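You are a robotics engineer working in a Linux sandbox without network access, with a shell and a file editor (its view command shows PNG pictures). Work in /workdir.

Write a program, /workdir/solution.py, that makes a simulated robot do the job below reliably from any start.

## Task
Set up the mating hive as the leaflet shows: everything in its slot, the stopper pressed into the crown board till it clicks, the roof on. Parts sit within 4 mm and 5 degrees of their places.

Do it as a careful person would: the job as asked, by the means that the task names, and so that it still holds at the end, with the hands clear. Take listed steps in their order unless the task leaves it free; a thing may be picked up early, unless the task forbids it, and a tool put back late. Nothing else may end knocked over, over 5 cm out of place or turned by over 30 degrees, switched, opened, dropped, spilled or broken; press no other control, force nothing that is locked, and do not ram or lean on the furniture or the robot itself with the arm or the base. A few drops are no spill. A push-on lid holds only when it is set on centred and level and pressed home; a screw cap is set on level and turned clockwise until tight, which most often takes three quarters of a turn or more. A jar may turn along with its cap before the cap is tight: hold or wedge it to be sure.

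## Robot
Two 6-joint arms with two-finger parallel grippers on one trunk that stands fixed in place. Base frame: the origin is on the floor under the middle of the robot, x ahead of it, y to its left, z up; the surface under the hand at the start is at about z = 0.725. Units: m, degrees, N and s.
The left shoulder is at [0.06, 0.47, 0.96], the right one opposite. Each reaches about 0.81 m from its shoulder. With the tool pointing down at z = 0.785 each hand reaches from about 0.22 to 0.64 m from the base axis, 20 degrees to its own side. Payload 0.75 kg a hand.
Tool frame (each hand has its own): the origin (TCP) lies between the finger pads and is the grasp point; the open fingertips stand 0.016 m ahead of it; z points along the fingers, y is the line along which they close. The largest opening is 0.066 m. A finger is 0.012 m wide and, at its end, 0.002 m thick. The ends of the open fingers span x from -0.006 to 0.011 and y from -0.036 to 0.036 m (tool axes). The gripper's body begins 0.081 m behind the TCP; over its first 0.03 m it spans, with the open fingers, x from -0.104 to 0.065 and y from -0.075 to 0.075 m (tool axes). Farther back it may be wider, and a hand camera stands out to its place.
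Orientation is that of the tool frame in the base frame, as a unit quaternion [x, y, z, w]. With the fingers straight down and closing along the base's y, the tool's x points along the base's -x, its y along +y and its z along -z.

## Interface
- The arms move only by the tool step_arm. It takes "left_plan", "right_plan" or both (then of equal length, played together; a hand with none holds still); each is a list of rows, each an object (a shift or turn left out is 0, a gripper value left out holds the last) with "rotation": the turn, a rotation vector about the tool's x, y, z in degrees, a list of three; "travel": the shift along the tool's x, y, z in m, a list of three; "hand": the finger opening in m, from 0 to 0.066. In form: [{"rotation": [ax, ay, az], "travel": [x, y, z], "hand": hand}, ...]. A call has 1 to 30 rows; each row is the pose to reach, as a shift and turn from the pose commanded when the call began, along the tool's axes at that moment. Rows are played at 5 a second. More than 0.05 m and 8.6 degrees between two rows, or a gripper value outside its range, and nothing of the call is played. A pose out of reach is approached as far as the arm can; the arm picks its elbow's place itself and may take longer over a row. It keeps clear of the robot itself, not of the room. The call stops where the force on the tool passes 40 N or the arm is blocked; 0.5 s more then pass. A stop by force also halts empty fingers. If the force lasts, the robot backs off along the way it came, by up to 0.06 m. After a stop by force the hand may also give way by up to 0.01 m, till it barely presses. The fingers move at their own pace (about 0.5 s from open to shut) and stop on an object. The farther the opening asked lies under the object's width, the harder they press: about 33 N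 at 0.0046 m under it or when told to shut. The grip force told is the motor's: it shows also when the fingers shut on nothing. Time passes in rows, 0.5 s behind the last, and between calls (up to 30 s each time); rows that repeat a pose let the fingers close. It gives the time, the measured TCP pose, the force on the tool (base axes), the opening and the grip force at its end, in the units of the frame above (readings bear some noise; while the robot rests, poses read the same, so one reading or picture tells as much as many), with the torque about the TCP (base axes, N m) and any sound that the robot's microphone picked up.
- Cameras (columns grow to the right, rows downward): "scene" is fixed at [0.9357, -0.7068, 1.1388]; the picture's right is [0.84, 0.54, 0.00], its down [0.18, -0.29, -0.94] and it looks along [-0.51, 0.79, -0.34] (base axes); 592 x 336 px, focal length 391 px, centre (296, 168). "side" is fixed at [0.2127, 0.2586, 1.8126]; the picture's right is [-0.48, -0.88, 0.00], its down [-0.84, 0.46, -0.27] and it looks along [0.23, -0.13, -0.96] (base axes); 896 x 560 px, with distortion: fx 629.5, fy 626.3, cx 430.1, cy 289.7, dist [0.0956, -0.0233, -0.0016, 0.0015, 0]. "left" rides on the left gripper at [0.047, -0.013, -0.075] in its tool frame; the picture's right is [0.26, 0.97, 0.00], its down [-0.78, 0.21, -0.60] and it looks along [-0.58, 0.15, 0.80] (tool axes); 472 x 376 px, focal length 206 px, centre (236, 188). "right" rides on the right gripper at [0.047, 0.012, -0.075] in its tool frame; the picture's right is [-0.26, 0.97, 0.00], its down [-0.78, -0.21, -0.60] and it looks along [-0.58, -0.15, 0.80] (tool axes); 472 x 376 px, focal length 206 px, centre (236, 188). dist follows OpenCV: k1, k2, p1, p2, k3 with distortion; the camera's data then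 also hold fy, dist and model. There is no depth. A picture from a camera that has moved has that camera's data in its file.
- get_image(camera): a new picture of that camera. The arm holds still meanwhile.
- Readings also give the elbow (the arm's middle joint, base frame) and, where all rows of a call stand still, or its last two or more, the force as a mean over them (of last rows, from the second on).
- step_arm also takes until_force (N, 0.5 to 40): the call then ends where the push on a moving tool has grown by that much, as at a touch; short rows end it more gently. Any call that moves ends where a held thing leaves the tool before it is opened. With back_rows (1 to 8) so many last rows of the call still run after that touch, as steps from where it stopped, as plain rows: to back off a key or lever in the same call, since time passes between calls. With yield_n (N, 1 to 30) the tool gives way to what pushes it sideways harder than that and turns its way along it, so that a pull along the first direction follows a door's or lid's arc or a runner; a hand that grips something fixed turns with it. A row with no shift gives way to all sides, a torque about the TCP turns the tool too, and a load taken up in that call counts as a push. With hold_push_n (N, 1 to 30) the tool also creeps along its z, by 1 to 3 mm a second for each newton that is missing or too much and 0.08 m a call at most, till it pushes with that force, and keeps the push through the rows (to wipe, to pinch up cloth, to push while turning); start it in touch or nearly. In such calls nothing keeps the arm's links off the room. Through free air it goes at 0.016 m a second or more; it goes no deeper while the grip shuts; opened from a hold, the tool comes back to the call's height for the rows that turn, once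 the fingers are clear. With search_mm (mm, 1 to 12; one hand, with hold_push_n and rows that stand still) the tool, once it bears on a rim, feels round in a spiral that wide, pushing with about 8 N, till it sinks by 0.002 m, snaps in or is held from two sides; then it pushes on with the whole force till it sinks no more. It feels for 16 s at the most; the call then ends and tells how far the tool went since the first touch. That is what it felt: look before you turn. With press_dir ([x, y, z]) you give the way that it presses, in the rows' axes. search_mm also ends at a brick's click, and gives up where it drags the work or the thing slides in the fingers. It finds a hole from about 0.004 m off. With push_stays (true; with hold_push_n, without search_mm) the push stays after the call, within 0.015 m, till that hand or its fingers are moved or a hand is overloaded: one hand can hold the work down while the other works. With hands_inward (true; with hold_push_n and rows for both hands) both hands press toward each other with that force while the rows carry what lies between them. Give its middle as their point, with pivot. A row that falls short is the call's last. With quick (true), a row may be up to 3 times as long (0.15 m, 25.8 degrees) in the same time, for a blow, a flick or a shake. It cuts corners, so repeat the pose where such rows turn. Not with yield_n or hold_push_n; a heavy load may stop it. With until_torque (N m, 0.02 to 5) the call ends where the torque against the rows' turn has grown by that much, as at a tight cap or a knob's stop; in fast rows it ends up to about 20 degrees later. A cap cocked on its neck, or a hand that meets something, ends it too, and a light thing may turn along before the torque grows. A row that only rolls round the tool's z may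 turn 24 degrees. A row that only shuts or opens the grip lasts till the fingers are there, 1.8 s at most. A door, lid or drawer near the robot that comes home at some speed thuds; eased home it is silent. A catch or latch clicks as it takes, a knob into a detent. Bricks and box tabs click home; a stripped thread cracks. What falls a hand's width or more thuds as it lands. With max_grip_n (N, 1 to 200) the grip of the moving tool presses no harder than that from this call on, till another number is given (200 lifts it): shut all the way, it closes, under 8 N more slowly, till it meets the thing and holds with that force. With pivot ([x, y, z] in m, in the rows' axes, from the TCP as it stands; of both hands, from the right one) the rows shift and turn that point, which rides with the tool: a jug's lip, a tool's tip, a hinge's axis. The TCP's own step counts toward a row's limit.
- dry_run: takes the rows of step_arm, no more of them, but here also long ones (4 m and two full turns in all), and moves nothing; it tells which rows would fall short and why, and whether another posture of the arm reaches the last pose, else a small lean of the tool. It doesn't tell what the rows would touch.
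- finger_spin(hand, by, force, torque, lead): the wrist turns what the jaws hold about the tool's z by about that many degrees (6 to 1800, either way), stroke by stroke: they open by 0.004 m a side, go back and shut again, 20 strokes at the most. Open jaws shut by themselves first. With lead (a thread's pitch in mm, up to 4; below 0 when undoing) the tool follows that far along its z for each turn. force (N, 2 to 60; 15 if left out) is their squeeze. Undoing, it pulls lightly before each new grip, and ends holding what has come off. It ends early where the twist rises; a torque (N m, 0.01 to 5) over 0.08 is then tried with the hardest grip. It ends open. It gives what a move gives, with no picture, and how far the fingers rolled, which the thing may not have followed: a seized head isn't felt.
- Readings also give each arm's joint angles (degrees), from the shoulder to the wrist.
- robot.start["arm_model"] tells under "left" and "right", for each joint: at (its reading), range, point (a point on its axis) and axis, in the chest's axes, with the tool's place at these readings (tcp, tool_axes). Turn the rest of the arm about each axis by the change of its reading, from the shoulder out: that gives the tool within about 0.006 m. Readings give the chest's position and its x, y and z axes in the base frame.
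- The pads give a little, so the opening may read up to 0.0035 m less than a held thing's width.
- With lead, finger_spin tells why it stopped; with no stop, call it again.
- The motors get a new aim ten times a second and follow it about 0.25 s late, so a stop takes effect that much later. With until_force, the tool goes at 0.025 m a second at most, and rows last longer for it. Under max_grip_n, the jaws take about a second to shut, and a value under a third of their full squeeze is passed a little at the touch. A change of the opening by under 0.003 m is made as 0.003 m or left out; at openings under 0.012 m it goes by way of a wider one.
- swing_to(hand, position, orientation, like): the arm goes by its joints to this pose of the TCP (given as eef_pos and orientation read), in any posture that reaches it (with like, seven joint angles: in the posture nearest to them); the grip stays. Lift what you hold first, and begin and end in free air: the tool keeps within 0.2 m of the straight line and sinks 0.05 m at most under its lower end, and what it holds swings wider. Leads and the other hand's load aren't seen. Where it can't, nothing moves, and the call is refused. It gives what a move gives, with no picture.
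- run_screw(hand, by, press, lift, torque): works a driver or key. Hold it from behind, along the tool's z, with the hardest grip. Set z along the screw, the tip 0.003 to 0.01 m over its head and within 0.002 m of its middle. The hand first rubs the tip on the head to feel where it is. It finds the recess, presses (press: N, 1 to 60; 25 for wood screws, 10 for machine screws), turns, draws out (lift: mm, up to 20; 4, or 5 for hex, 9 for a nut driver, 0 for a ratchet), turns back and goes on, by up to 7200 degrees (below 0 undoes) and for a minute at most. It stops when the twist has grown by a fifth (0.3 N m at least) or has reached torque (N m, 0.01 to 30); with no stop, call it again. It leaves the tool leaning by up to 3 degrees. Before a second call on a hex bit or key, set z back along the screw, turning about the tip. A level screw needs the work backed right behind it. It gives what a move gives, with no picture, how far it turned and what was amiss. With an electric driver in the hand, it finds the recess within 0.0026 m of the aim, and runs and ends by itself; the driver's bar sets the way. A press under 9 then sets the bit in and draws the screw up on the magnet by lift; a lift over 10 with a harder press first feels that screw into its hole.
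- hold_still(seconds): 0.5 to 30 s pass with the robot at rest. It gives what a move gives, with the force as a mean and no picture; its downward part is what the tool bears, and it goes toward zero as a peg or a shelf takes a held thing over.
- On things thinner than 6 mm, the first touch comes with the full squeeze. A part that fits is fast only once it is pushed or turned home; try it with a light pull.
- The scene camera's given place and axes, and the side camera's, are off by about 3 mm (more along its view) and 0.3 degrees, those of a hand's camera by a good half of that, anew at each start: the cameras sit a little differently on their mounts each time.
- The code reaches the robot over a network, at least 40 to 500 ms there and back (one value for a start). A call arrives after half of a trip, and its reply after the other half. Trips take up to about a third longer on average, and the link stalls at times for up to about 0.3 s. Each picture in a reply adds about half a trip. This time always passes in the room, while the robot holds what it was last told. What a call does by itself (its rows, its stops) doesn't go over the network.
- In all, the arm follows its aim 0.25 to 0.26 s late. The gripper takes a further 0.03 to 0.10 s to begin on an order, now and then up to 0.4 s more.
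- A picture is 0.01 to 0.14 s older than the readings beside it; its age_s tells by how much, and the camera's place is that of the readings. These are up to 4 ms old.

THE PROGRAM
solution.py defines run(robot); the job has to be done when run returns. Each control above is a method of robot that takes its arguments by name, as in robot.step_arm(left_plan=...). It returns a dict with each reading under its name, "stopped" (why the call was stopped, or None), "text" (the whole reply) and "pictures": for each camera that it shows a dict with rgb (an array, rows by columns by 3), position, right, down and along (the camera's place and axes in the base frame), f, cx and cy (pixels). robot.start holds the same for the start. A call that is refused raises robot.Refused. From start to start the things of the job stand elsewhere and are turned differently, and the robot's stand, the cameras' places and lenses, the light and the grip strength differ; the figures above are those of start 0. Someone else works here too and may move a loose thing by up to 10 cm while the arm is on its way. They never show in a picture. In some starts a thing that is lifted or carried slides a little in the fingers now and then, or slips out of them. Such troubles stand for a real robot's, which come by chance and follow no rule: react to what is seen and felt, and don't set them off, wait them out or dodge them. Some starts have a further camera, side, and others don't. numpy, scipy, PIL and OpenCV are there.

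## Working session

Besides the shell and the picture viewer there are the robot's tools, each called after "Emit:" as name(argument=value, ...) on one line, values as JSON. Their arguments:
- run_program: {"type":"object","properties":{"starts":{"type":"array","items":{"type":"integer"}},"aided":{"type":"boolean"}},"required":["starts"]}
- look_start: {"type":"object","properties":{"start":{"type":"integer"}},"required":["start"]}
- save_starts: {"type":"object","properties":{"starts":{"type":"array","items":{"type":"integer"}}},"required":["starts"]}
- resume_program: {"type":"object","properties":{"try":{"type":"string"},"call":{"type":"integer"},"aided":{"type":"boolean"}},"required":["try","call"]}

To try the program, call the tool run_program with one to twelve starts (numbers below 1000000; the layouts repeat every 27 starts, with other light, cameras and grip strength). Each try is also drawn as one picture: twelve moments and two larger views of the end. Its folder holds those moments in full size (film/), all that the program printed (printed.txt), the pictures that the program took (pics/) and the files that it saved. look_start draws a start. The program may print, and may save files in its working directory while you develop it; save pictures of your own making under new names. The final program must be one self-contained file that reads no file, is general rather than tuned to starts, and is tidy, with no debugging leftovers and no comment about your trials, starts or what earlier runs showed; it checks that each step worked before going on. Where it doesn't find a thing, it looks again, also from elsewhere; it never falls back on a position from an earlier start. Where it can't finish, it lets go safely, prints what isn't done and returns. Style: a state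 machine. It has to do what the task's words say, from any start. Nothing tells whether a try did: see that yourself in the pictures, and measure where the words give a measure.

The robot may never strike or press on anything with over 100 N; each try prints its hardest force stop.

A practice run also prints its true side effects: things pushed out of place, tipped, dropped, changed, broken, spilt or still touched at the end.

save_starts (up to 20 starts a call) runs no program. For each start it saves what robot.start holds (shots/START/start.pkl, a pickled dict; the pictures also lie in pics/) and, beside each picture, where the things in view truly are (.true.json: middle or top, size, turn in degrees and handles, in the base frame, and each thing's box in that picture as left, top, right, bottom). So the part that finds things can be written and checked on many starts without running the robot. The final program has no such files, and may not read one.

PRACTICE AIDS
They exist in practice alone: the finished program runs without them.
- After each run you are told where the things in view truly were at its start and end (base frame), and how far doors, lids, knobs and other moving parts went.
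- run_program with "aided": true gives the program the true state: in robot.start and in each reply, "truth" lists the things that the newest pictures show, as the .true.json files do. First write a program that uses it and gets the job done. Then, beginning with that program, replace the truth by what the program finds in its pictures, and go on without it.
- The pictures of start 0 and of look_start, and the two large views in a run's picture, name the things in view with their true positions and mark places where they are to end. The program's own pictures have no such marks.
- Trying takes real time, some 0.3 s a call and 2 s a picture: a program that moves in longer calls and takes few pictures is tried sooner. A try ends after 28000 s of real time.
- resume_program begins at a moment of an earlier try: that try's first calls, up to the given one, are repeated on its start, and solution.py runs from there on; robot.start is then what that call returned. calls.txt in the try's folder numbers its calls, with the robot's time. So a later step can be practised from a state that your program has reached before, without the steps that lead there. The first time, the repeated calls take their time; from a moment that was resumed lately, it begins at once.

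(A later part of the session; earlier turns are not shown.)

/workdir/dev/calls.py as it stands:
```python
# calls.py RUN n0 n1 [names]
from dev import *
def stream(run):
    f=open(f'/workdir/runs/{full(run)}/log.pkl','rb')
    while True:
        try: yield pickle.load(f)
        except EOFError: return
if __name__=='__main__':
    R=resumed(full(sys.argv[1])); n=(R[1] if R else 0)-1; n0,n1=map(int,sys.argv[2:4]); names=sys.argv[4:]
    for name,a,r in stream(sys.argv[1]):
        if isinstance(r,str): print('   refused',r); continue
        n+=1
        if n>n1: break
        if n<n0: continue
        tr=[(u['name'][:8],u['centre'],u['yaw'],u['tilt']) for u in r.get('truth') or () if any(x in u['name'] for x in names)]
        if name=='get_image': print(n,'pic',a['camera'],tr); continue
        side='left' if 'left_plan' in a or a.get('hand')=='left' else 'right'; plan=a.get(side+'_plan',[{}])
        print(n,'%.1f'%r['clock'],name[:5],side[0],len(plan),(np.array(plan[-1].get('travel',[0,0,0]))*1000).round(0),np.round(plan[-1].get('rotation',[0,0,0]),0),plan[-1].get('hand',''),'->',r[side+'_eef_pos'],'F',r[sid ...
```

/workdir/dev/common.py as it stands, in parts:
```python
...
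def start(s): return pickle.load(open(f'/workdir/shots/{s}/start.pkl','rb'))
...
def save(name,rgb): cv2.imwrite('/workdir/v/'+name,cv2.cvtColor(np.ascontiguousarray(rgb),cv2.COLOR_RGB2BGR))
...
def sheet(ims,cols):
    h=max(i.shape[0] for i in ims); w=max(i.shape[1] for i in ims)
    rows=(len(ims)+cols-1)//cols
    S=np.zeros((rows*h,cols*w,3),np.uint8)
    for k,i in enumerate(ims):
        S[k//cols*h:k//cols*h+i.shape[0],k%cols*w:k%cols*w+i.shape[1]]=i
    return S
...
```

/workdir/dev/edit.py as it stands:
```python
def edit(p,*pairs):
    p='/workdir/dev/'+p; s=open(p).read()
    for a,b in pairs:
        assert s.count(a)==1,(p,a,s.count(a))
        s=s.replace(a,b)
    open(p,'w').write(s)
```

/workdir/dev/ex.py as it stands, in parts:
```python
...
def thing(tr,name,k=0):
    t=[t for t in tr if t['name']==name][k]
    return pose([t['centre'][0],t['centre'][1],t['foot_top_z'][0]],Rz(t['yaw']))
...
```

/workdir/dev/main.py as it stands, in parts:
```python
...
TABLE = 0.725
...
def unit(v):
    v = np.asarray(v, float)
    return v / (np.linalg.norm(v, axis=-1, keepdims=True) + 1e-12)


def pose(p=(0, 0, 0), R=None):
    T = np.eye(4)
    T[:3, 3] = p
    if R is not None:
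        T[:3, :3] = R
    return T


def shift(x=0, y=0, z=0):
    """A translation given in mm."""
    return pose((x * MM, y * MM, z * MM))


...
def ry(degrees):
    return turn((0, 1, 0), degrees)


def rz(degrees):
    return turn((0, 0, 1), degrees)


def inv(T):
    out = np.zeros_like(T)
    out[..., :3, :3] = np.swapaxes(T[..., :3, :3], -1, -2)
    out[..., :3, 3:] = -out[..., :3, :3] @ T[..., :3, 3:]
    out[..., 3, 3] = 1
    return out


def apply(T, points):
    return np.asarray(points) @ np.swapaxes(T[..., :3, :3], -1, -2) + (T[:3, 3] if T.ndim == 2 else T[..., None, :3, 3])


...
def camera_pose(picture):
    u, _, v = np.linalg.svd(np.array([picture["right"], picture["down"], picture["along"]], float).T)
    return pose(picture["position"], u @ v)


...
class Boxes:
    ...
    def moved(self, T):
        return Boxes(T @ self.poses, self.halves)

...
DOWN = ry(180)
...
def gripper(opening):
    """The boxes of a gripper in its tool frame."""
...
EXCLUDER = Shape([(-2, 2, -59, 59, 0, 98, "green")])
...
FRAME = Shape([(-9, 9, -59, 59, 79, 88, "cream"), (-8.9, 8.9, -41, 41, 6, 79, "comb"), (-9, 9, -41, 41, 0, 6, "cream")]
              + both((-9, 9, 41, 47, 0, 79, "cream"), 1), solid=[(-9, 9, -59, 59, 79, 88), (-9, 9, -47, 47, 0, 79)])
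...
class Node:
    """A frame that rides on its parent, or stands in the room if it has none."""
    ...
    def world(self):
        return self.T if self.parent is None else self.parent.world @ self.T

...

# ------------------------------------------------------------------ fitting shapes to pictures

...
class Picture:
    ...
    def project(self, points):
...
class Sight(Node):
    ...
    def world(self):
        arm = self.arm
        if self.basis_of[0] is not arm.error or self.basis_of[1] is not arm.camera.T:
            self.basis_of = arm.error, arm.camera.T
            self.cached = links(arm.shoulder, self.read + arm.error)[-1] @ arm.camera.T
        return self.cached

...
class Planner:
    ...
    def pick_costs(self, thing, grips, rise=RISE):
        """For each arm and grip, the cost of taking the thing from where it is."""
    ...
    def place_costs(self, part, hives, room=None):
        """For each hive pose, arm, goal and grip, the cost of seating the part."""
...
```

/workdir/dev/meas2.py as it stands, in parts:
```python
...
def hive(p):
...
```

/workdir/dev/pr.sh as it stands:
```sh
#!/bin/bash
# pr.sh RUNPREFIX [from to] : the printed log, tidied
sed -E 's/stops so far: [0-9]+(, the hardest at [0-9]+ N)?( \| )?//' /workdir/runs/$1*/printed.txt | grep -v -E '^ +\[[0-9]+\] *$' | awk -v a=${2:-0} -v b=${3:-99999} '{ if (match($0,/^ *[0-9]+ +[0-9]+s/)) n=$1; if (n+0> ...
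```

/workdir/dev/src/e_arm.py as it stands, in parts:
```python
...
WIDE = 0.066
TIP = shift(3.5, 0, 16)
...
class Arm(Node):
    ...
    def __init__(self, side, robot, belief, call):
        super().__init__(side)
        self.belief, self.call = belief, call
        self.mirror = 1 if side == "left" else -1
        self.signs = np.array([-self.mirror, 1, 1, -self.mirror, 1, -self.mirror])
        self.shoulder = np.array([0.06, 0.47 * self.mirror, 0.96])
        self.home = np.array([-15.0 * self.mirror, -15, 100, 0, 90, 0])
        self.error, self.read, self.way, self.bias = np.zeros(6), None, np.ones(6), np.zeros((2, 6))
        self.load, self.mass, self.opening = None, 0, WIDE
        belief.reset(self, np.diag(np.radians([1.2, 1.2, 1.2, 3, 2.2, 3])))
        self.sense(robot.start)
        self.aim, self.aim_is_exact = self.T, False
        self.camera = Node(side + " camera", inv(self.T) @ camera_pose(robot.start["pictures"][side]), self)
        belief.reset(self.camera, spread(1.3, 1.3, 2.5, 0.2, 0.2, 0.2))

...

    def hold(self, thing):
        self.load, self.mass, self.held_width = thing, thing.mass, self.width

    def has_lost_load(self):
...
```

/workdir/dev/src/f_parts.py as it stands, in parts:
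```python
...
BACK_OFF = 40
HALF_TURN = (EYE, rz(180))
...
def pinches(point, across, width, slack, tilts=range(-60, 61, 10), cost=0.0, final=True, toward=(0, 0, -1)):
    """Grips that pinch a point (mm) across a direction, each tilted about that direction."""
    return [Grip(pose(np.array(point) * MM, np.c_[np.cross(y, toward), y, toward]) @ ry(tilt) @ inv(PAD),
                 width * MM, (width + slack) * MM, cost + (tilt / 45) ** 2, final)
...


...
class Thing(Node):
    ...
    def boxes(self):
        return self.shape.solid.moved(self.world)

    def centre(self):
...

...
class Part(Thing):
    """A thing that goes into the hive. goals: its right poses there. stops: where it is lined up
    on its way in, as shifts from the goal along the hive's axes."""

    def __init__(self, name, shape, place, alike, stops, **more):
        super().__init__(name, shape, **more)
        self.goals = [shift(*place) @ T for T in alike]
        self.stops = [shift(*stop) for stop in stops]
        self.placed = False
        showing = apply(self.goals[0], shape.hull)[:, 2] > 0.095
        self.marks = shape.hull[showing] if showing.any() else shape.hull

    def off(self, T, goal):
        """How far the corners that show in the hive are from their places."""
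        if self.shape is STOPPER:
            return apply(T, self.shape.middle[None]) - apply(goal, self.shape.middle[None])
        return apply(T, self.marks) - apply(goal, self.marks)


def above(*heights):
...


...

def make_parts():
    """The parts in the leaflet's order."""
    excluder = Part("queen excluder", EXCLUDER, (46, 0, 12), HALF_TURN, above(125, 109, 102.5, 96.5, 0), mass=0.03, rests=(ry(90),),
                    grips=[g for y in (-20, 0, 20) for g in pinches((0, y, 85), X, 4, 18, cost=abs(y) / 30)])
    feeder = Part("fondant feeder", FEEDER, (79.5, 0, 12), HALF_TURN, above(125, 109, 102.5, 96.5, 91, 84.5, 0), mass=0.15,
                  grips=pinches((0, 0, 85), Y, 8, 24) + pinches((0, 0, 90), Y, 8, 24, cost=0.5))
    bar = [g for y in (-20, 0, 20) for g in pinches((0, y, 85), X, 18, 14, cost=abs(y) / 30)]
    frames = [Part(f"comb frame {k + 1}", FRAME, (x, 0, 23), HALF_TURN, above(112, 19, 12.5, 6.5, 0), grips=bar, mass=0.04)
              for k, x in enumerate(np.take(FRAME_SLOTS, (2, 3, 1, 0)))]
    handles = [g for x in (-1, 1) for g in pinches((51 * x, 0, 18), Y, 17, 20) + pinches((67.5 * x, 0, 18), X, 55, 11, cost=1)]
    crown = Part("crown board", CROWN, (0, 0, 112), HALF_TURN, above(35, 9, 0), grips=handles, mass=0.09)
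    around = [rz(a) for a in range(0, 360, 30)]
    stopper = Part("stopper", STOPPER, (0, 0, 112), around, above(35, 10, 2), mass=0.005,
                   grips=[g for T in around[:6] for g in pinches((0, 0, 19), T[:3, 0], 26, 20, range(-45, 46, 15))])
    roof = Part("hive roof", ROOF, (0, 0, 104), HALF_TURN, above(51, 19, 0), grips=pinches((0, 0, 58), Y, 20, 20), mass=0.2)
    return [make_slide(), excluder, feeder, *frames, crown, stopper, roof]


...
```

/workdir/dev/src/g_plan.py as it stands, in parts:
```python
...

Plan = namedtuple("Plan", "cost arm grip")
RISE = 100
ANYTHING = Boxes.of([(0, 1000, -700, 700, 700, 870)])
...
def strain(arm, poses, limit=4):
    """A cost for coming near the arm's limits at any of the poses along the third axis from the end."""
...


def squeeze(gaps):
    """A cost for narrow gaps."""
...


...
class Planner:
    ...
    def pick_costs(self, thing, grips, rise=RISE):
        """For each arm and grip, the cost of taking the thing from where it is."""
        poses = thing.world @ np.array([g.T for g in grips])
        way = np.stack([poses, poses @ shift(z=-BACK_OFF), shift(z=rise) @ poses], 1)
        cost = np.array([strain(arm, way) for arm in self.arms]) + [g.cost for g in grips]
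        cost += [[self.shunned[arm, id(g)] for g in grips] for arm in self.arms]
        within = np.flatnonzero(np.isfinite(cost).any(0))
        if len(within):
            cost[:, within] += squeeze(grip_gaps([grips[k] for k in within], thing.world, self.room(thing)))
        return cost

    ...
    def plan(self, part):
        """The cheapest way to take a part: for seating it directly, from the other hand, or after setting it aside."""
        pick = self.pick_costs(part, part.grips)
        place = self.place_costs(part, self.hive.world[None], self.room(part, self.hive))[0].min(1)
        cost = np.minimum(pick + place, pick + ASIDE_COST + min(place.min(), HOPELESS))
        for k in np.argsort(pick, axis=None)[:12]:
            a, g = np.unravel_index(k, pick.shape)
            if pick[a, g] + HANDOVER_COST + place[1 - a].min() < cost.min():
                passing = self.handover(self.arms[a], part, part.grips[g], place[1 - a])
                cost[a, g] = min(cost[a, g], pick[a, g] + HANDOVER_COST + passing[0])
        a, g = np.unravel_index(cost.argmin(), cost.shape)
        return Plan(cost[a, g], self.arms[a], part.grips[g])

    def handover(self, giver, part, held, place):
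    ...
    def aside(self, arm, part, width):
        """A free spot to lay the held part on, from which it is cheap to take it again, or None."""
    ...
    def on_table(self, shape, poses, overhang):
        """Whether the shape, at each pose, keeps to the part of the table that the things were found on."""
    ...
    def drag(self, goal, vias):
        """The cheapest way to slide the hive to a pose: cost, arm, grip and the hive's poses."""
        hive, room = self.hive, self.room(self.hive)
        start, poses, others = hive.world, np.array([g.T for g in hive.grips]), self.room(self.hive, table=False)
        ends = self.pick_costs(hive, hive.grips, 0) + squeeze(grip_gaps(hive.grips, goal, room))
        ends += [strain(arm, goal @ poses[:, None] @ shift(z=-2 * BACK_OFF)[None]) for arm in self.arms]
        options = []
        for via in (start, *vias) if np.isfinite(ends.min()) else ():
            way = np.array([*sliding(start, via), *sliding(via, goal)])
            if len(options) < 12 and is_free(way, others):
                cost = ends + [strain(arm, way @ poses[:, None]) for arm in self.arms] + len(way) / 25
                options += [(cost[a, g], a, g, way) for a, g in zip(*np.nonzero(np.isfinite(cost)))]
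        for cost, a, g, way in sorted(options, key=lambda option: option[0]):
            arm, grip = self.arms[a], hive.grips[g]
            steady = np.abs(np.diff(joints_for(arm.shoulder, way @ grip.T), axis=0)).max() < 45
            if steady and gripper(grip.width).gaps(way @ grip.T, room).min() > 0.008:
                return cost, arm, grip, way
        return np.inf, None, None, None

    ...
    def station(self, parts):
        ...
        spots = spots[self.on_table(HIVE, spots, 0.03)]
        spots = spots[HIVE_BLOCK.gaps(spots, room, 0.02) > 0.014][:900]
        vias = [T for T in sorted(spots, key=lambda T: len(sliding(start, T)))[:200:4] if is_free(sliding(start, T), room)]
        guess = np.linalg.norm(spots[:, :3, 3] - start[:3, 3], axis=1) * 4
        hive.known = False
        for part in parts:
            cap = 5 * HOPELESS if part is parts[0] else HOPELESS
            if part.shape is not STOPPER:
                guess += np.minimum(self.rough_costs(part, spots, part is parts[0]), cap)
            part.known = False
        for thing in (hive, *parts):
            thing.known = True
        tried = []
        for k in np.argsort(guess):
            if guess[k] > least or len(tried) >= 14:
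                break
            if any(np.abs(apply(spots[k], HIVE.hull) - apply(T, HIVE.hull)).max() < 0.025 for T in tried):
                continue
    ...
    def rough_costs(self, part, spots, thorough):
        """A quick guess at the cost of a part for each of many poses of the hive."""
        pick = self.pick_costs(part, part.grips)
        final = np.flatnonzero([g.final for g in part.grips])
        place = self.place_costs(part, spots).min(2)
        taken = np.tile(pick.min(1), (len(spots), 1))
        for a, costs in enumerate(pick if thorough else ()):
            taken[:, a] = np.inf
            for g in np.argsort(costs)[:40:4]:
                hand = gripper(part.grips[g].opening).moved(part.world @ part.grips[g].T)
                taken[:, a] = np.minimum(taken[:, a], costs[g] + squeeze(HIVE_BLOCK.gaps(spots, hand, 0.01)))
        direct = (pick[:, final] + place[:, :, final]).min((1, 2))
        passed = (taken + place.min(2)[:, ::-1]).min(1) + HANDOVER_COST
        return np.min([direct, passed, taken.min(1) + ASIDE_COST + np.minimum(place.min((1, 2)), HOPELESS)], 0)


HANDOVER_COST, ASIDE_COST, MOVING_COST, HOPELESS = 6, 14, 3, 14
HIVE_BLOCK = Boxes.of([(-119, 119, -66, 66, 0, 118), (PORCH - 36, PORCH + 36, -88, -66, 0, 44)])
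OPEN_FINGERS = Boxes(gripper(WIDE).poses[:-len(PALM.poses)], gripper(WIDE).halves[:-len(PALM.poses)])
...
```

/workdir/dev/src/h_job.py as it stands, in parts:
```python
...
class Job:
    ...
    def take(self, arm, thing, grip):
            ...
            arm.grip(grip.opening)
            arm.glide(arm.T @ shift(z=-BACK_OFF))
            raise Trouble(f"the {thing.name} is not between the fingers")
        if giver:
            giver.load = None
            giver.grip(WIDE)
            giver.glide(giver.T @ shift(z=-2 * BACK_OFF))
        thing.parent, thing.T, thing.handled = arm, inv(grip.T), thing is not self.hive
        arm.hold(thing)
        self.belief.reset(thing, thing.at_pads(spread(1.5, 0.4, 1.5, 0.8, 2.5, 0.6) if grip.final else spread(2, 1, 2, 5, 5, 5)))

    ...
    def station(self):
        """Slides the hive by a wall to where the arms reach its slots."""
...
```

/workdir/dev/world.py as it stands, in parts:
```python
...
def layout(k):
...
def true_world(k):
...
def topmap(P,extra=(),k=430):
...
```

```bash
cd /workdir/dev; ./pr.sh 024 0 60; python3 calls.py 024 20 48 hive
```

```text
  20     0s ALL hive[12. -0.  0.] y+0 t0/0 roof[ 9.  0. -0.] y-0 t0/0 holder[13.  1.  0.] y+0 t0/0 board[ 8. -2.  0.] y+0 t0/0 feeder[435.  23.   0.] y-6 t0/0 holder[13.  0.  0.] y+0 t0/0 slide[15.  0
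Sliding the hive within reach
  20     0s take left mating hive tilt 0 q [-55.  53.  54.   0.  74.  97.] w 14.0
  23    72s match l hive 0.65/381 fr1 0.71/216  0.2s hive[11.  1.  0.] y+0 t0/0 fr1[12.  4.  1.] y-0 t0/0
  27    84s match l hive 0.50/289  0.2s hive[11.  1.  0.] y+0 t0/0
  29    88s    lower True [0.5 0.  0.9] miss 0.7 F [ 0.4 -0.7  1.4]
  30    90s    width 13.9
  32    93s match l hive 0.35/224  0.2s hive[11.  1. -1.] y+0 t0/0
  34    96s match l hive 0.33/229  0.2s hive[11.  1. -1.] y+0 t1/0
  36   100s match l hive 0.36/230  0.2s hive[13.  1. -0.] y+1 t0/0
  38   103s match l hive 0.44/238  0.2s hive[12.  1. -0.] y+1 t0/0
  46   120s match l hive 0.64/796  0.2s hive[11.  2.  0.] y-0 t0/0
Taking the entrance slide
  46   120s take right entrance slide tilt 2 q [ 28.  17. 142.   1.  19. -34.] w 50.0
  48   123s match r holder 0.80/146 slide 0.50/112 exclud 0.59/32  0.2s holder[13.  2.  0.] y+0 t0/0 slide[14.  1.  2.] y+0 t64/64
  50   126s match r slide 0.63/168  0.1s slide[14.  1.  2.] y+0 t64/64
  53   132s    lower True [-0.2 -0.6 -0.2] miss 0.7 F [0.1 0.9 0.1]
  54   133s    width 48.8
  57   137s match r slide 0.71/146  0.1s slide[13.  2.  1.] y+0 t65/64
Passing it to the other hand
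  60   150s take left entrance slide tilt 67 q [-41.   5. 103. -74.  52.  92.] w 16.0
20 0.0 start r 1 [0 0 0] [0 0 0]  -> [0.3297, -0.257, 1.0808] F [0.0, -0.9, 0.1] w 0.066 0.0 [('mating h', [0.354, 0.055, 0.784], 28.0, 0), ('hive roo', [0.308, 0.359, 0.758], -80.0, 0)] 
21 67.9 step_ l 16 [-145. -168.   55.] [ 3.  2. 76.]  -> [0.4231, 0.1962, 1.0413] F [-4.6, 3.2, -2.6] w 0.066 0.0 [('mating h', [0.354, 0.055, 0.784], 28.0, 0), ('hive roo', [0.308, 0.359, 0.758], -80.0, 0)] 
22 71.6 step_ l 15 [-183.  -34.  110.] [ 2.  0. 61.]  -> [0.3774, 0.0154, 0.932] F [-4.1, 6.9, -1.0] w 0.066 0.0 [('mating h', [0.354, 0.055, 0.784], 28.0, 0), ('hive roo', [0.308, 0.359, 0.758], -80.0, 0)] 
23 pic left [('mating h', [0.354, 0.055, 0.784], 28.0, 0), ('hive roo', [0.308, 0.359, 0.758], -80.0, 0)]
24 73.5 step_ l 3 [0 0 0] [0 0 0] 0.038 -> [0.3783, 0.0146, 0.9319] F [-2.8, 4.9, -0.6] w 0.0381 0.1 [('mating h', [0.354, 0.055, 0.784], 28.0, 0), ('hive roo', [0.308, 0.359, 0.758], -80.0, 0)] 
25 78.8 step_ l 23 [-264. -188. -340.] [-22. -22.  33.]  -> [0.0629, 0.0715, 1.2789] F [-0.5, 3.9, -3.3] w 0.0381 0.0 [('mating h', [0.354, 0.055, 0.784], 28.0, 0), ('hive roo', [0.308, 0.359, 0.758], -80.0, 0)] 
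26 83.9 step_ l 22 [ 414. -169.  291.] [ 23.  22. -33.]  -> [0.3767, 0.0178, 0.8509] F [-2.4, 2.3, 0.4] w 0.0381 0.2 [('mating h', [0.354, 0.055, 0.784], 28.0, 0), ('hive roo', [0.308, 0.359, 0.758], -80.0, 0)] 
27 pic left [('mating h', [0.354, 0.055, 0.784], 28.0, 0), ('hive roo', [0.308, 0.359, 0.758], -80.0, 0)]
28 86.1 step_ l 6 [-1.  0. 20.] [-0. -0. -0.]  -> [0.3769, 0.0179, 0.832] F [0.5, -0.8, 1.4] w 0.0381 0.1 [('mating h', [0.354, 0.055, 0.784], 28.0, 0), ('hive roo', [0.308, 0.359, 0.758], -80.0, 0)] 
29 88.2 step_ l 7 [-0.  1. 20.] [ 0. -0. -0.]  -> [0.3769, 0.0175, 0.8122] F [0.4, -0.7, 1.4] w 0.0381 0.0 [('mating h', [0.354, 0.055, 0.784], 28.0, 0), ('hive roo', [0.308, 0.359, 0.758], -80.0, 0)] 
30 89.6 step_ l 3 [0 0 0] [0 0 0] 0.0 -> [0.3769, 0.0175, 0.8119] F [0.2, -1.0, 5.9] w 0.0139 30.4 [('mating h', [0.354, 0.055, 0.784], 28.0, 0), ('hive roo', [0.308, 0.359, 0.758], -80.0, 0)] 
31 92.7 step_ l 12 [14.  8. -5.] [ -1.  -0. -25.]  -> [0.3915, 0.0169, 0.812] F [-2.1, 2.2, 1.8] w 0.0139 30.4 [('mating h', [0.354, 0.044, 0.784], 50.0, 0), ('hive roo', [0.308, 0.359, 0.758], -80.0, 0)] 
32 pic left [('mating h', [0.354, 0.044, 0.784], 50.0, 0), ('hive roo', [0.308, 0.359, 0.758], -80.0, 0)]
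33 96.2 step_ l 12 [ 11.  -0. -21.] [ -2.  -1. -28.]  -> [0.3961, 0.0295, 0.8123] F [5.9, -7.5, -6.1] w 0.0139 29.8 [('mating h', [0.347, 0.035, 0.784], 79.0, 0), ('hive roo', [0.308, 0.359, 0.758], -80.0, 0)] 
34 pic left [('mating h', [0.347, 0.035, 0.784], 79.0, 0), ('hive roo', [0.308, 0.359, 0.758], -80.0, 0)]
35 99.7 step_ l 12 [ 11. -12.   1.] [ -0.   0. -28.]  -> [0.3892, 0.0445, 0.8123] F [5.5, -8.0, -4.8] w 0.0139 30.0 [('mating h', [0.339, 0.026, 0.784], 107.0, 0), ('hive roo', [0.308, 0.359, 0.758], -80.0, 0)] 
36 pic left [('mating h', [0.339, 0.026, 0.784], 107.0, 0), ('hive roo', [0.308, 0.359, 0.758], -80.0, 0)]
37 103.0 step_ l 11 [ 14. -16.   1.] [  0.   0. -25.]  -> [0.3684, 0.0534, 0.8121] F [5.5, -6.2, -6.3] w 0.0139 29.6 [('mating h', [0.328, 0.016, 0.784], 132.0, 0), ('hive roo', [0.308, 0.359, 0.758], -80.0, 0)] 
38 pic left [('mating h', [0.328, 0.016, 0.784], 132.0, 0), ('hive roo', [0.308, 0.359, 0.758], -80.0, 0)]
39 104.8 step_ l 4 [ 3. -0.  7.] [0. 1. 1.]  -> [0.3683, 0.0536, 0.8122] F [5.5, -6.4, -2.2] w 0.0139 29.9 [('mating h', [0.328, 0.016, 0.784], 133.0, 0), ('hive roo', [0.308, 0.359, 0.758], -80.0, 0)] 
40 106.2 step_ l 3 [0 0 0] [0 0 0] 0.0289 -> [0.3681, 0.0536, 0.8121] F [4.1, -5.3, -1.1] w 0.0288 0.0 [('mating h', [0.328, 0.016, 0.784], 133.0, 0), ('hive roo', [0.308, 0.359, 0.758], -80.0, 0)] 
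41 108.7 step_ l 9 [ -1.   2. -43.] [ 0. -0. -0.]  -> [0.3684, 0.0534, 0.8519] F [0.2, -0.4, -3.0] w 0.0288 0.1 [('mating h', [0.328, 0.016, 0.784], 133.0, 0), ('hive roo', [0.308, 0.359, 0.758], -80.0, 0)] 
42 110.7 step_ l 7 [  0.  -0. -20.] [-0.  0.  0.]  -> [0.3688, 0.0532, 0.8714] F [0.4, -1.2, -2.9] w 0.0288 0.0 [('mating h', [0.328, 0.016, 0.784], 133.0, 0), ('hive roo', [0.308, 0.359, 0.758], -80.0, 0)] 
43 112.6 step_ l 6 [  1.  -2. -20.] [-0.  0.  0.]  -> [0.3684, 0.0531, 0.8908] F [-0.1, -1.0, -2.9] w 0.0288 0.1 [('mating h', [0.328, 0.016, 0.784], 133.0, 0), ('hive roo', [0.308, 0.359, 0.758], -80.0, 0)] 
44 114.0 step_ l 3 [0 0 0] [0 0 0] 0.066 -> [0.3687, 0.0523, 0.8929] F [1.8, -4.2, -1.6] w 0.0658 0.1 [('mating h', [0.328, 0.016, 0.784], 133.0, 0), ('hive roo', [0.308, 0.359, 0.758], -80.0, 0)] 
45 119.7 step_ l 24 [ 34. -63. -10.] [-24.   6. 115.]  -> [0.2991, 0.0371, 0.9078] F [3.3, -6.6, -0.8] w 0.0658 0.0 [('mating h', [0.328, 0.016, 0.784], 133.0, 0), ('hive roo', [0.308, 0.359, 0.758], -80.0, 0)] 
46 pic left [('mating h', [0.328, 0.016, 0.784], 133.0, 0), ('hive roo', [0.308, 0.359, 0.758], -80.0, 0)]
47 123.3 step_ r 12 [ 64.  45. 224.] [ -1.   5. -45.]  -> [0.2672, -0.3546, 0.8695] F [-0.1, 0.1, 1.4] w 0.066 0.1 [('mating h', [0.328, 0.016, 0.784], 133.0, 0), ('hive roo', [0.308, 0.359, 0.758], -80.0, 0)] 
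48 pic right [('mating h', [0.328, 0.016, 0.784], 133.0, 0), ('hive roo', [0.308, 0.359, 0.758], -80.0, 0)]
```

View /workdir/runs/024_start6/film.png

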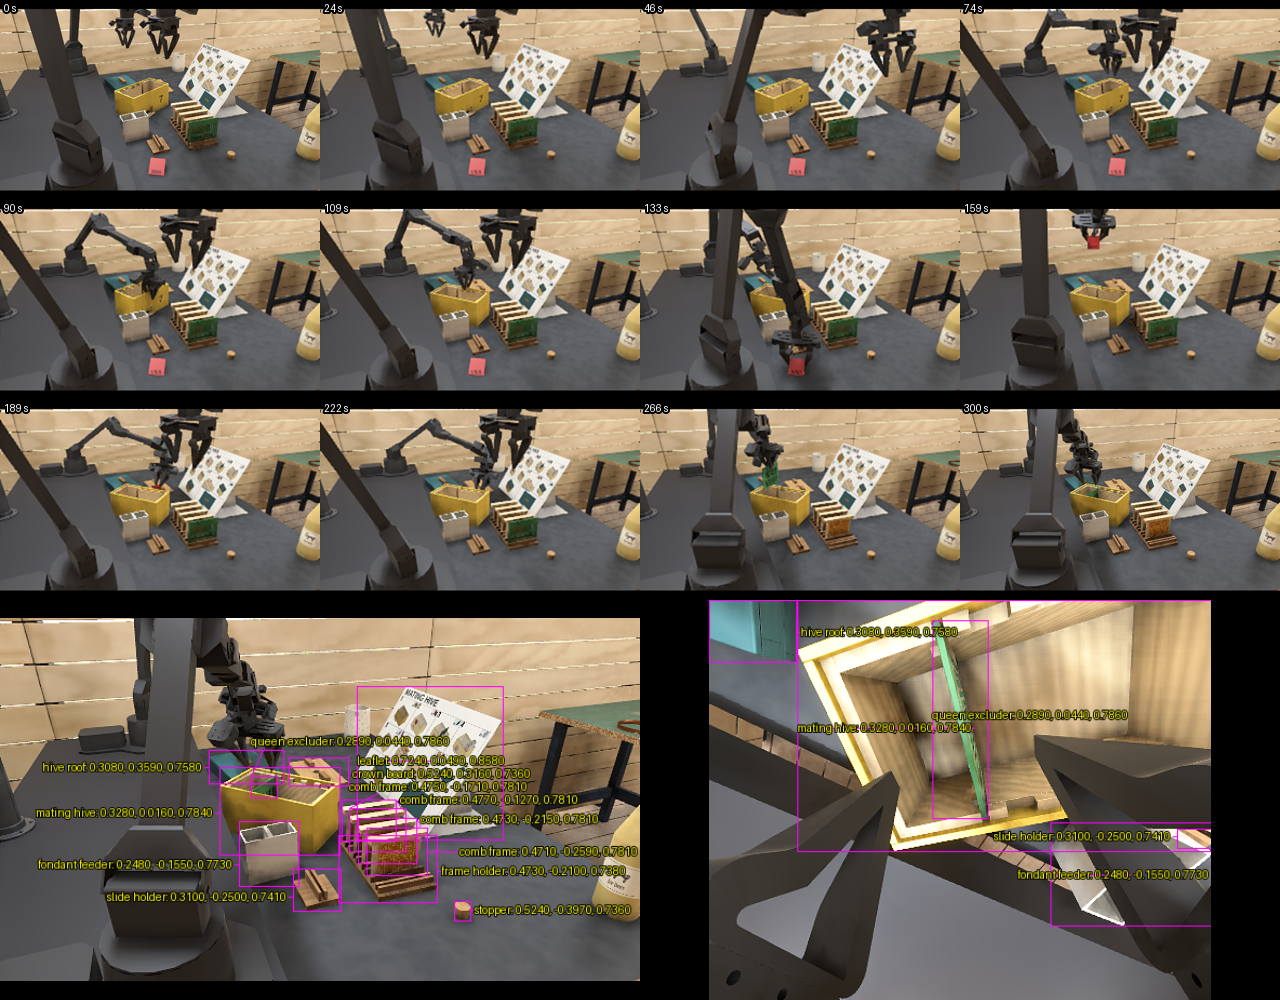

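```bash
cd /workdir/dev; cat common.py; cat > x2.py <<'E'
from world import *
import json
ims=[]
for k in (4,31,1,13,3,14,5,11,10,0,9,21):
    s=start(k); t=[u for u in layout(k%27)['entrance slide']][0]; print(k,t['centre'],t['yaw'],t['tilt'])
    best=None
    for cam,d in s['pictures'].items():
        if cam=='left': continue
        p=Picture(d,Node('c',camera_pose(d))); uv=p.project(np.array([t['centre']]))[0]
        r=int(0.075*d['f']/np.linalg.norm(np.array(d['position'])-t['centre']))
        im=cv2.getRectSubPix(d['rgb'],(2*r,2*r),tuple(map(float,uv))); im=cv2.resize(im,(180,180),interpolation=cv2.INTER_CUBIC); cv2.putText(im,f'{k} {cam}',(3,14),0,.5,(255,255,0),1); ims.append(im)
save('a.png',sheet(ims,8))
E
python3 x2.py
```

```text
import pickle, json, glob, os, numpy as np, cv2
def start(s): return pickle.load(open(f'/workdir/shots/{s}/start.pkl','rb'))
def truth(s):
    out={}
    for c in ['side','scene','left','right']:
        f=f'/workdir/shots/{s}/pics/000_{c}.true.json'
        if not os.path.exists(f): continue
        for t in json.load(open(f))['things']:
            out[(t['name'],tuple(t['centre']))]=t
    return list(out.values())
def save(name,rgb): cv2.imwrite('/workdir/v/'+name,cv2.cvtColor(np.ascontiguousarray(rgb),cv2.COLOR_RGB2BGR))
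def load(p): return cv2.cvtColor(cv2.imread(p),cv2.COLOR_BGR2RGB)
def sheet(ims,cols):
    h=max(i.shape[0] for i in ims); w=max(i.shape[1] for i in ims)
    rows=(len(ims)+cols-1)//cols
    S=np.zeros((rows*h,cols*w,3),np.uint8)
    for k,i in enumerate(ims):
        S[k//cols*h:k//cols*h+i.shape[0],k%cols*w:k%cols*w+i.shape[1]]=i
    return S
def zoom(im,x0,y0,x1,y1,k): return cv2.resize(im[y0:y1,x0:x1],None,fx=k,fy=k,interpolation=cv2.INTER_CUBIC)
4 [0.236, -0.269, 0.734] 172.0 81
31 [0.236, -0.269, 0.734] 172.0 81
1 [0.309, -0.163, 0.73] 89.0 64
13 [0.264, -0.214, 0.73] 179.0 64
3 [0.326, -0.215, 0.755] 87.0 35
14 [0.302, -0.327, 0.746] -32.0 111
5 [0.617, -0.029, 0.73] -148.0 64
11 [0.635, -0.033, 0.73] -70.0 64
10 [0.582, -0.059, 0.73] -115.0 64
0 [0.637, -0.279, 0.73] -98.0 64
9 [0.35, 0.061, 0.73] 42.0 64
21 [0.276, -0.117, 0.73] -103.0 64
```

View /workdir/v/a.png

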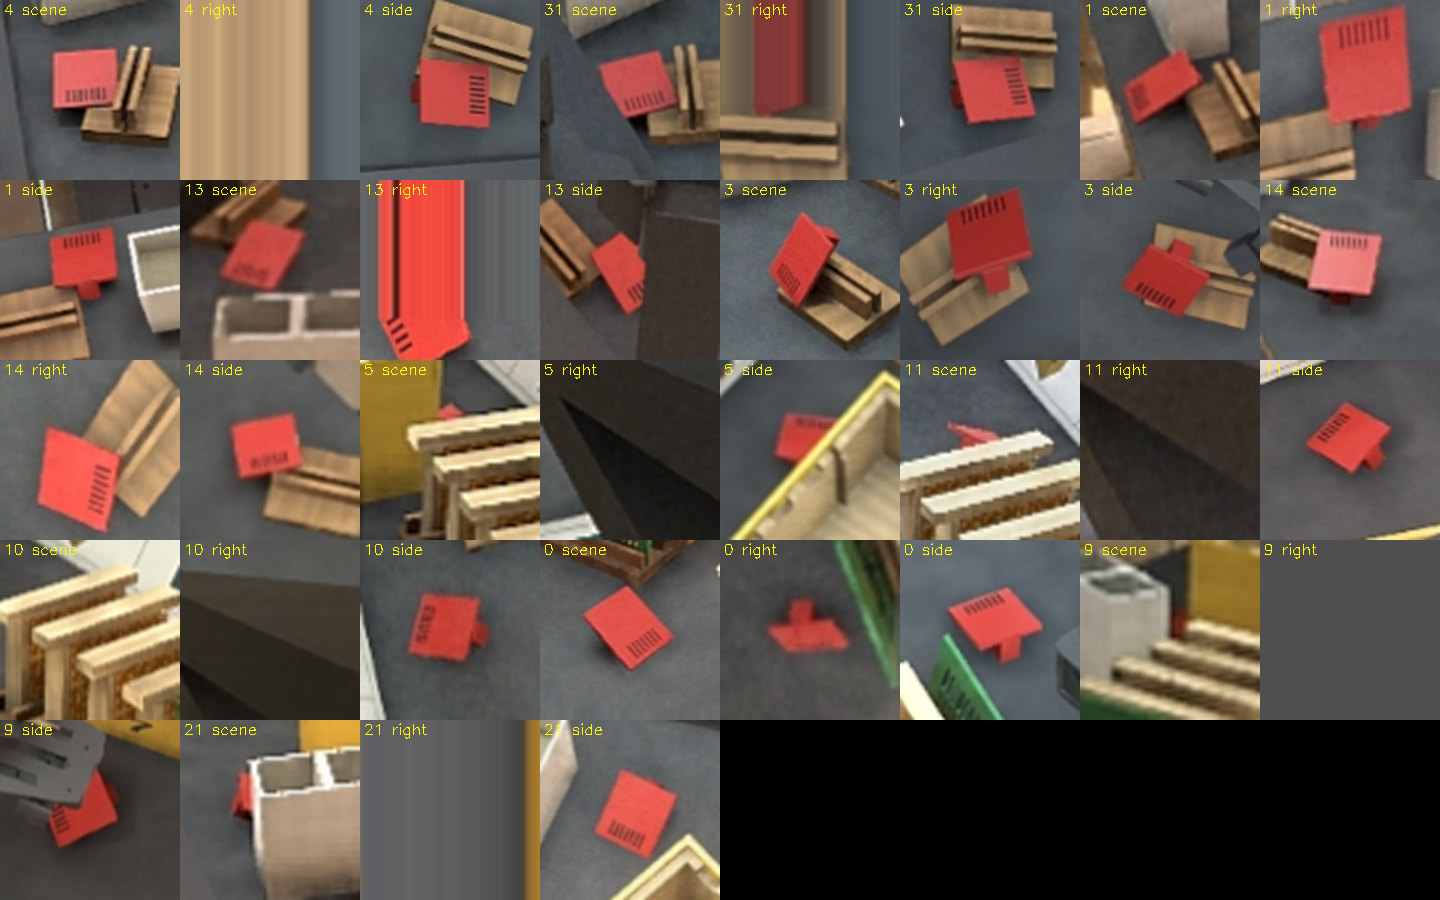

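```bash
cd /workdir/dev; python3 - <<'E'
from edit import edit
edit('src/g_plan.py',
('''Plan = namedtuple("Plan", "cost arm grip")
''','''Plan = namedtuple("Plan", "cost arm grip push", defaults=(None, None))
'''),
('''        """For each arm and grip, the cost of taking the thing from where it is."""
''','''        """For each arm and grip, the cost of taking the thing from where it is."""
        if isinstance(thing.parent, Arm):
            return np.where([[arm.load is thing and g is arm.load_grip for g in grips] for arm in self.arms], 0, np.inf)
'''),
('''        """The cheapest way to take a part: for seating it directly, from the other hand, or after setting it aside."""''',
 '''        """The cheapest way to get a part seated: directly, by the other hand, after laying it down anew, or after a push."""'''),
('''        cost = np.minimum(pick + place, pick + ASIDE_COST + min(place.min(), HOPELESS))
''','''        cost = np.minimum(pick + place, pick + ASIDE_COST + place.min() if part.stands else np.inf)
'''),
('''        return Plan(cost[a, g], self.arms[a], part.grips[g])
''','''        plans = [Plan(cost[a, g], self.arms[a], part.grips[g])]
        if part.parent is None and part.mass < 0.05 and cost[a, g] > PUSH_COST + place.min():
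            pushing, arm, push = self.push(part)
            plans.append(Plan(PUSH_COST + pushing + place.min(), arm, push=push))
        return min(plans, key=lambda plan: plan.cost)

    def push(self, part):
        """The best push of a light part with the fingertips to where it lies free and near: cost, arm and tool poses."""
        room, around, others = self.room(), self.room(part), self.room(part, table=False)
        hull, hand, best = apply(part.T, part.shape.hull), gripper(0), (np.inf, None, None)
        for way in (rz(heading)[:3, 0] for heading in range(0, 360, 15)):
            shifts = np.array([pose(way * d) for d in (0, 0.02, 0.04, 0.06, 0.08)])
            gaps = part.shape.solid.gaps(shifts[:-1] @ part.T, others, 0.05)
            if gaps[1:].min() < min(gaps[0], 0.012) or not self.on_table(part.shape, shifts[-2:] @ part.T, 0.01).all():
                continue
            far = min(np.linalg.norm((part.centre() + 0.06 * way - arm.shoulder)[:2]) for arm in self.arms)
            cost = 12 * max(far - 0.55, 0) + 50 * (0.05 - gaps[-1])
            behind = part.centre() - way * (((part.centre() - hull) @ way).max() + 0.014)
            tools = pose((*behind[:2], TABLE + 0.006)) @ LEANS @ inv(TIP)
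            poses = np.concatenate([tools[:, None] @ shift(z=-BACK_OFF), shifts @ tools[:, None]], 1)
            for arm in self.arms:
                costs = cost + strain(arm, poses) / 2 + 1 + tools[:, 2, 2] + self.shunned[arm, tuple(way)]
                k = np.argsort(costs)[:min(25, (costs < best[0]).sum())]
                if len(k):
                    gaps = hand.gaps(poses[k, :2], room, 0.008).reshape(len(k), -1), hand.gaps(poses[k, 2:], around, 0.008).reshape(len(k), -1)
                    costs = costs[k] + squeeze(np.hstack(gaps).min(1))
                    if costs.min() < best[0]:
                        best = costs.min(), arm, (way, poses[k[costs.argmin()], 1], poses[k[costs.argmin()], -1])
        return best
'''),
('''        ends += [strain(arm, goal @ poses[:, None] @ shift(z=-2 * BACK_OFF)[None]) for arm in self.arms]
''','''        ends += [strain(arm, goal @ poses[:, None] @ shift(z=-2 * BACK_OFF)[None]) + (np.inf if arm.load else 0) for arm in self.arms]
'''),
('''                guess += np.minimum(self.rough_costs(part, spots, part is parts[0]), cap)
''','''                guess += np.minimum(self.rough_costs(part, spots, part is parts[0]), cap)
'''),
('''        return np.min([direct, passed, taken.min(1) + ASIDE_COST + np.minimum(place.min((1, 2)), HOPELESS)], 0)
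''','''        return np.min([direct, passed, ASIDE_COST + place.min((1, 2))], 0)
'''),
('''HANDOVER_COST, ASIDE_COST, MOVING_COST, HOPELESS = 6, 14, 3, 14
''','''HANDOVER_COST, PUSH_COST, ASIDE_COST, MOVING_COST, HOPELESS = 6, 10, 14, 3, 14
LEANS = np.array([rz(a) @ ry(tilt) @ DOWN @ rz(roll) for tilt in (0, 15, 30, 40, 48)
                  for a in range(0, 360, 15 if tilt else 360) for roll in range(0, 360, 45)])
'''))
edit('src/e_arm.py',
('''    def hold(self, thing):
        self.load, self.mass, self.held_width = thing, thing.mass, self.width
''','''    def hold(self, thing, grip):
        self.load, self.load_grip, self.mass, self.held_width = thing, grip, thing.mass, self.width
'''),
("self.load, self.mass, self.opening = None, 0, WIDE","self.load, self.load_grip, self.mass, self.held_width, self.opening = None, None, 0, 0, WIDE"))
edit('src/f_parts.py',
('''    on its way in, as shifts from the goal along the hive's axes."""

    def __init__(self, name, shape, place, alike, stops, **more):
        super().__init__(name, shape, **more)
''','''    on its way in, as shifts from the goal along the hive's axes. stands: it may be laid on the table."""

    def __init__(self, name, shape, place, alike, stops, stands=True, **more):
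        super().__init__(name, shape, **more)
        self.stands = stands
'''),
('''    excluder = Part("queen excluder", EXCLUDER, (46, 0, 12), HALF_TURN, above(125, 109, 102.5, 96.5, 0), mass=0.03, rests=(ry(90),),
                    grips=[g for y in (-20, 0, 20) for g in pinches((0, y, 85), X, 4, 18, cost=abs(y) / 30)])
''','''    excluder = Part("queen excluder", EXCLUDER, (46, 0, 12), HALF_TURN, above(125, 109, 102.5, 96.5, 0), stands=False,
                    grips=rim_pinches(4, 18, 47), mass=0.03, rests=(ry(90),))
'''),
('''    bar = [g for y in (-20, 0, 20) for g in pinches((0, y, 85), X, 18, 14, cost=abs(y) / 30)]
    frames = [Part(f"comb frame {k + 1}", FRAME, (x, 0, 23), HALF_TURN, above(112, 19, 12.5, 6.5, 0), grips=bar, mass=0.04)
''','''    bar = rim_pinches(18, 14, 44)
    frames = [Part(f"comb frame {k + 1}", FRAME, (x, 0, 23), HALF_TURN, above(112, 19, 12.5, 6.5, 0), stands=False, grips=bar, mass=0.04)
'''),
('''def make_parts():''','''def rim_pinches(thickness, slack, side):
    """Grips on an upright plate: at its top to seat it, and at its sides to pass it on."""
    grips = [g for y in (-20, 0, 20) for g in pinches((0, y, 85), X, thickness, slack, cost=abs(y) / 30)]
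    for sign, z in product((-1, 1), (60, 82)):
        grips += pinches((0, sign * side, z), X, thickness, slack, range(-45, 46, 15), 1, False, toward=unit((0, -sign, -1)))
    return grips


def make_parts():'''))
edit('src/h_job.py',("        arm.hold(thing)\n","        arm.hold(thing, grip)\n"))
E
cat > p3.py <<'E'
from world import *
ims=[]
for k in map(int,sys.argv[1:]):
    P,parts=true_world(k); parts=[p for p in parts if p.known]; t0=time.time(); extra=[]; out=[]; st=0
    for i,p in enumerate(parts):
        for _ in range(4):
            pl=P.plan(p)
            if not st or pl.cost>11 and _<3:
                st+=1; c=P.station(parts[i:])
                if c: extra+=[HIVE_BLOCK.moved(P.hive.T)]; P.hive.T=c[3][-1]; out.append('[drag%s%d]'%(c[1].name[0],len(c[3]))); pl=P.plan(p)
            if pl.push:
                out.append('[push%s %.1f]'%(pl.arm.name[0],pl.cost)); extra+=[p.boxes(),gripper(0).moved(pl.push[1])]; p.T=pose(pl.push[0]*.06)@p.T
            else: break
        if not i: ims.append(topmap(P,extra,380)); cv2.putText(ims[-1],str(k),(5,20),0,.7,(255,255,255),2)
        out.append('%4.1f%s'%(pl.cost,pl.arm.name[0] if pl.arm else '?')); p.known=False
    print('%2d'%k,' '.join(out),'%.1fs'%(time.time()-t0),flush=True)
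save('a%s.png'%sys.argv[1],sheet(ims,3))
E
./build.sh; (python3 p3.py 2 4 5 9 12 16 > /tmp/p3a.txt 2>&1 &); python3 p3.py 26 1 11 10 13 0 21 3 14 > /tmp/p3b.txt 2>&1; sleep 60; cat /tmp/p3a.txt /tmp/p3b.txt
```

```text
 2  6.8r  infl  0.2l  1.7l [dragl31]  0.3r  0.1r  1.3r  0.0l  0.1r  0.1l 49.8s
 4 [dragl13]  infl  0.0r  0.0r  0.0r  0.0r  0.0r  1.0r  0.0l  0.0r  0.0l 8.9s
 5 [dragl22]  infl  0.4r 14.0r  0.5r  0.5r  0.3r  1.5r  0.0l  0.4r  0.0l 11.1s
 9 [dragl9]  8.9l  2.0r  4.5l  2.3r  1.6r  4.7r [dragl24]  1.0r  0.0l  0.1r  0.0l 16.6s
12 [dragl18]  6.9r  0.4r [dragl53]  1.7r  0.5r  0.2r  0.6r  3.1r  0.0l  0.1r  0.1l 16.1s
26 [dragr31]  7.0r  0.1r  0.0r  0.5r  0.2r  1.2r [dragr17]  1.0r  0.0l  0.0r  0.0l 8.0s
 1 [dragr8]  infl  0.4r  1.8l  0.2r  0.5r  0.2r  1.3r  0.0l  0.1r  0.4l 6.0s
11 [dragl12] 21.1r  0.0r  0.0r  0.1r  0.0r  0.3r  2.1r  0.0l  0.0r  0.0l 6.7s
10 [dragl27]  infl  0.2r  0.2r  0.0r  0.1r  0.0r  1.0r  0.0l  0.1r  0.0l 8.3s
13 [dragl32] 12.3r  0.0r  0.0r  0.0r  0.0r  0.1r  1.3r  0.0l  0.1r  0.0l 11.1s
 0 [dragl28]  7.8r  1.6r  0.2l  2.4r  1.1r  1.0r  2.4r  0.0l  0.5r  0.0l 4.9s
21 [dragl30]  8.3r  0.0r  0.2r  0.1r  0.1r  0.0r  1.0r  0.0l  0.0r  0.0l 7.7s
 3 [dragl13]  7.0r  0.5r  0.2l  0.6r  0.4r  0.6r  2.8r  0.0l  0.4r  0.0l 5.9s
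14 [dragr13]  7.8r  0.0r  0.0r  0.1r  0.1r  0.2r  1.5r  1.0l  0.1r  0.0l 5.8s
```

```bash
cd /workdir/dev; cat > x3.py <<'E'
from world import *
for k in map(int,sys.argv[1:]):
    P,parts=true_world(k); p=parts[0]
    pick=P.pick_costs(p,p.grips); place=P.place_costs(p,P.hive.world[None],P.room(p,P.hive))[0].min(1)
    t0=time.time(); c,arm,push=P.push(p)
    print(k,'pick',pick.min(1),'place',place.min(1),'push',c,arm and arm.name,push and push[0],'%.1fs'%(time.time()-t0))
    others=P.room(p,table=False)
    print('   gap0',p.shape.solid.gaps(p.T,others,.05),'ontable',P.on_table(p.shape,p.T[None],.01))
E
python3 x3.py 1 4 5 10 11 13 3 14
```

```text
1 pick [ inf 1.77] place [inf inf] push inf None None 0.0s
   gap0 [0.] ontable [ True]
4 pick [inf inf] place [0. 0.] push inf None None 0.0s
   gap0 [-0.] ontable [ True]
5 pick [inf inf] place [ 0. inf] push inf None None 0.0s
   gap0 [0.] ontable [ True]
10 pick [ inf 6.41] place [inf inf] push inf None None 0.1s
   gap0 [0.03] ontable [ True]
11 pick [inf inf] place [ 0. inf] push inf None None 0.0s
   gap0 [0.05] ontable [ True]
13 pick [ inf 6.27] place [inf inf] push inf None None 0.1s
   gap0 [0.] ontable [ True]
3 pick [ inf 0.98] place [ inf 0.25] push inf None None 0.0s
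   gap0 [-0.] ontable [ True]
14 pick [inf 0.4] place [0. 0.] push inf None None 0.0s
   gap0 [0.] ontable [ True]
```

```bash
cd /workdir/dev; cat > x4.py <<'E'
from world import *
P,parts=true_world(11); part=parts[0]; others=P.room(part,table=False)
for h in range(0,360,45):
    way=rz(h)[:3,0]; shifts = np.array([pose(way * d) for d in (0, 0.02, 0.04, 0.06, 0.08)])
    print(h,part.shape.solid.gaps(shifts[:-1] @ part.T, others, 0.05),P.on_table(part.shape, shifts[-2:] @ part.T, 0.01))
print(len(LEANS)); t0=time.time(); print(P.push(part),time.time()-t0)
E
python3 x4.py
```

```text
0 [0.05 0.05 0.05 0.05] [False False]
45 [0.05 0.05 0.05 0.05] [False False]
90 [0.05 0.05 0.05 0.05] [ True  True]
135 [0.05 0.05 0.05 0.03] [ True  True]
180 [0.05 0.05 0.05 0.03] [ True  True]
225 [0.05 0.05 0.05 0.05] [ True  True]
270 [0.05 0.05 0.04 0.03] [ True False]
315 [0.05 0.05 0.05 0.05] [False False]
776
(inf, None, None) 0.04374241828918457
```

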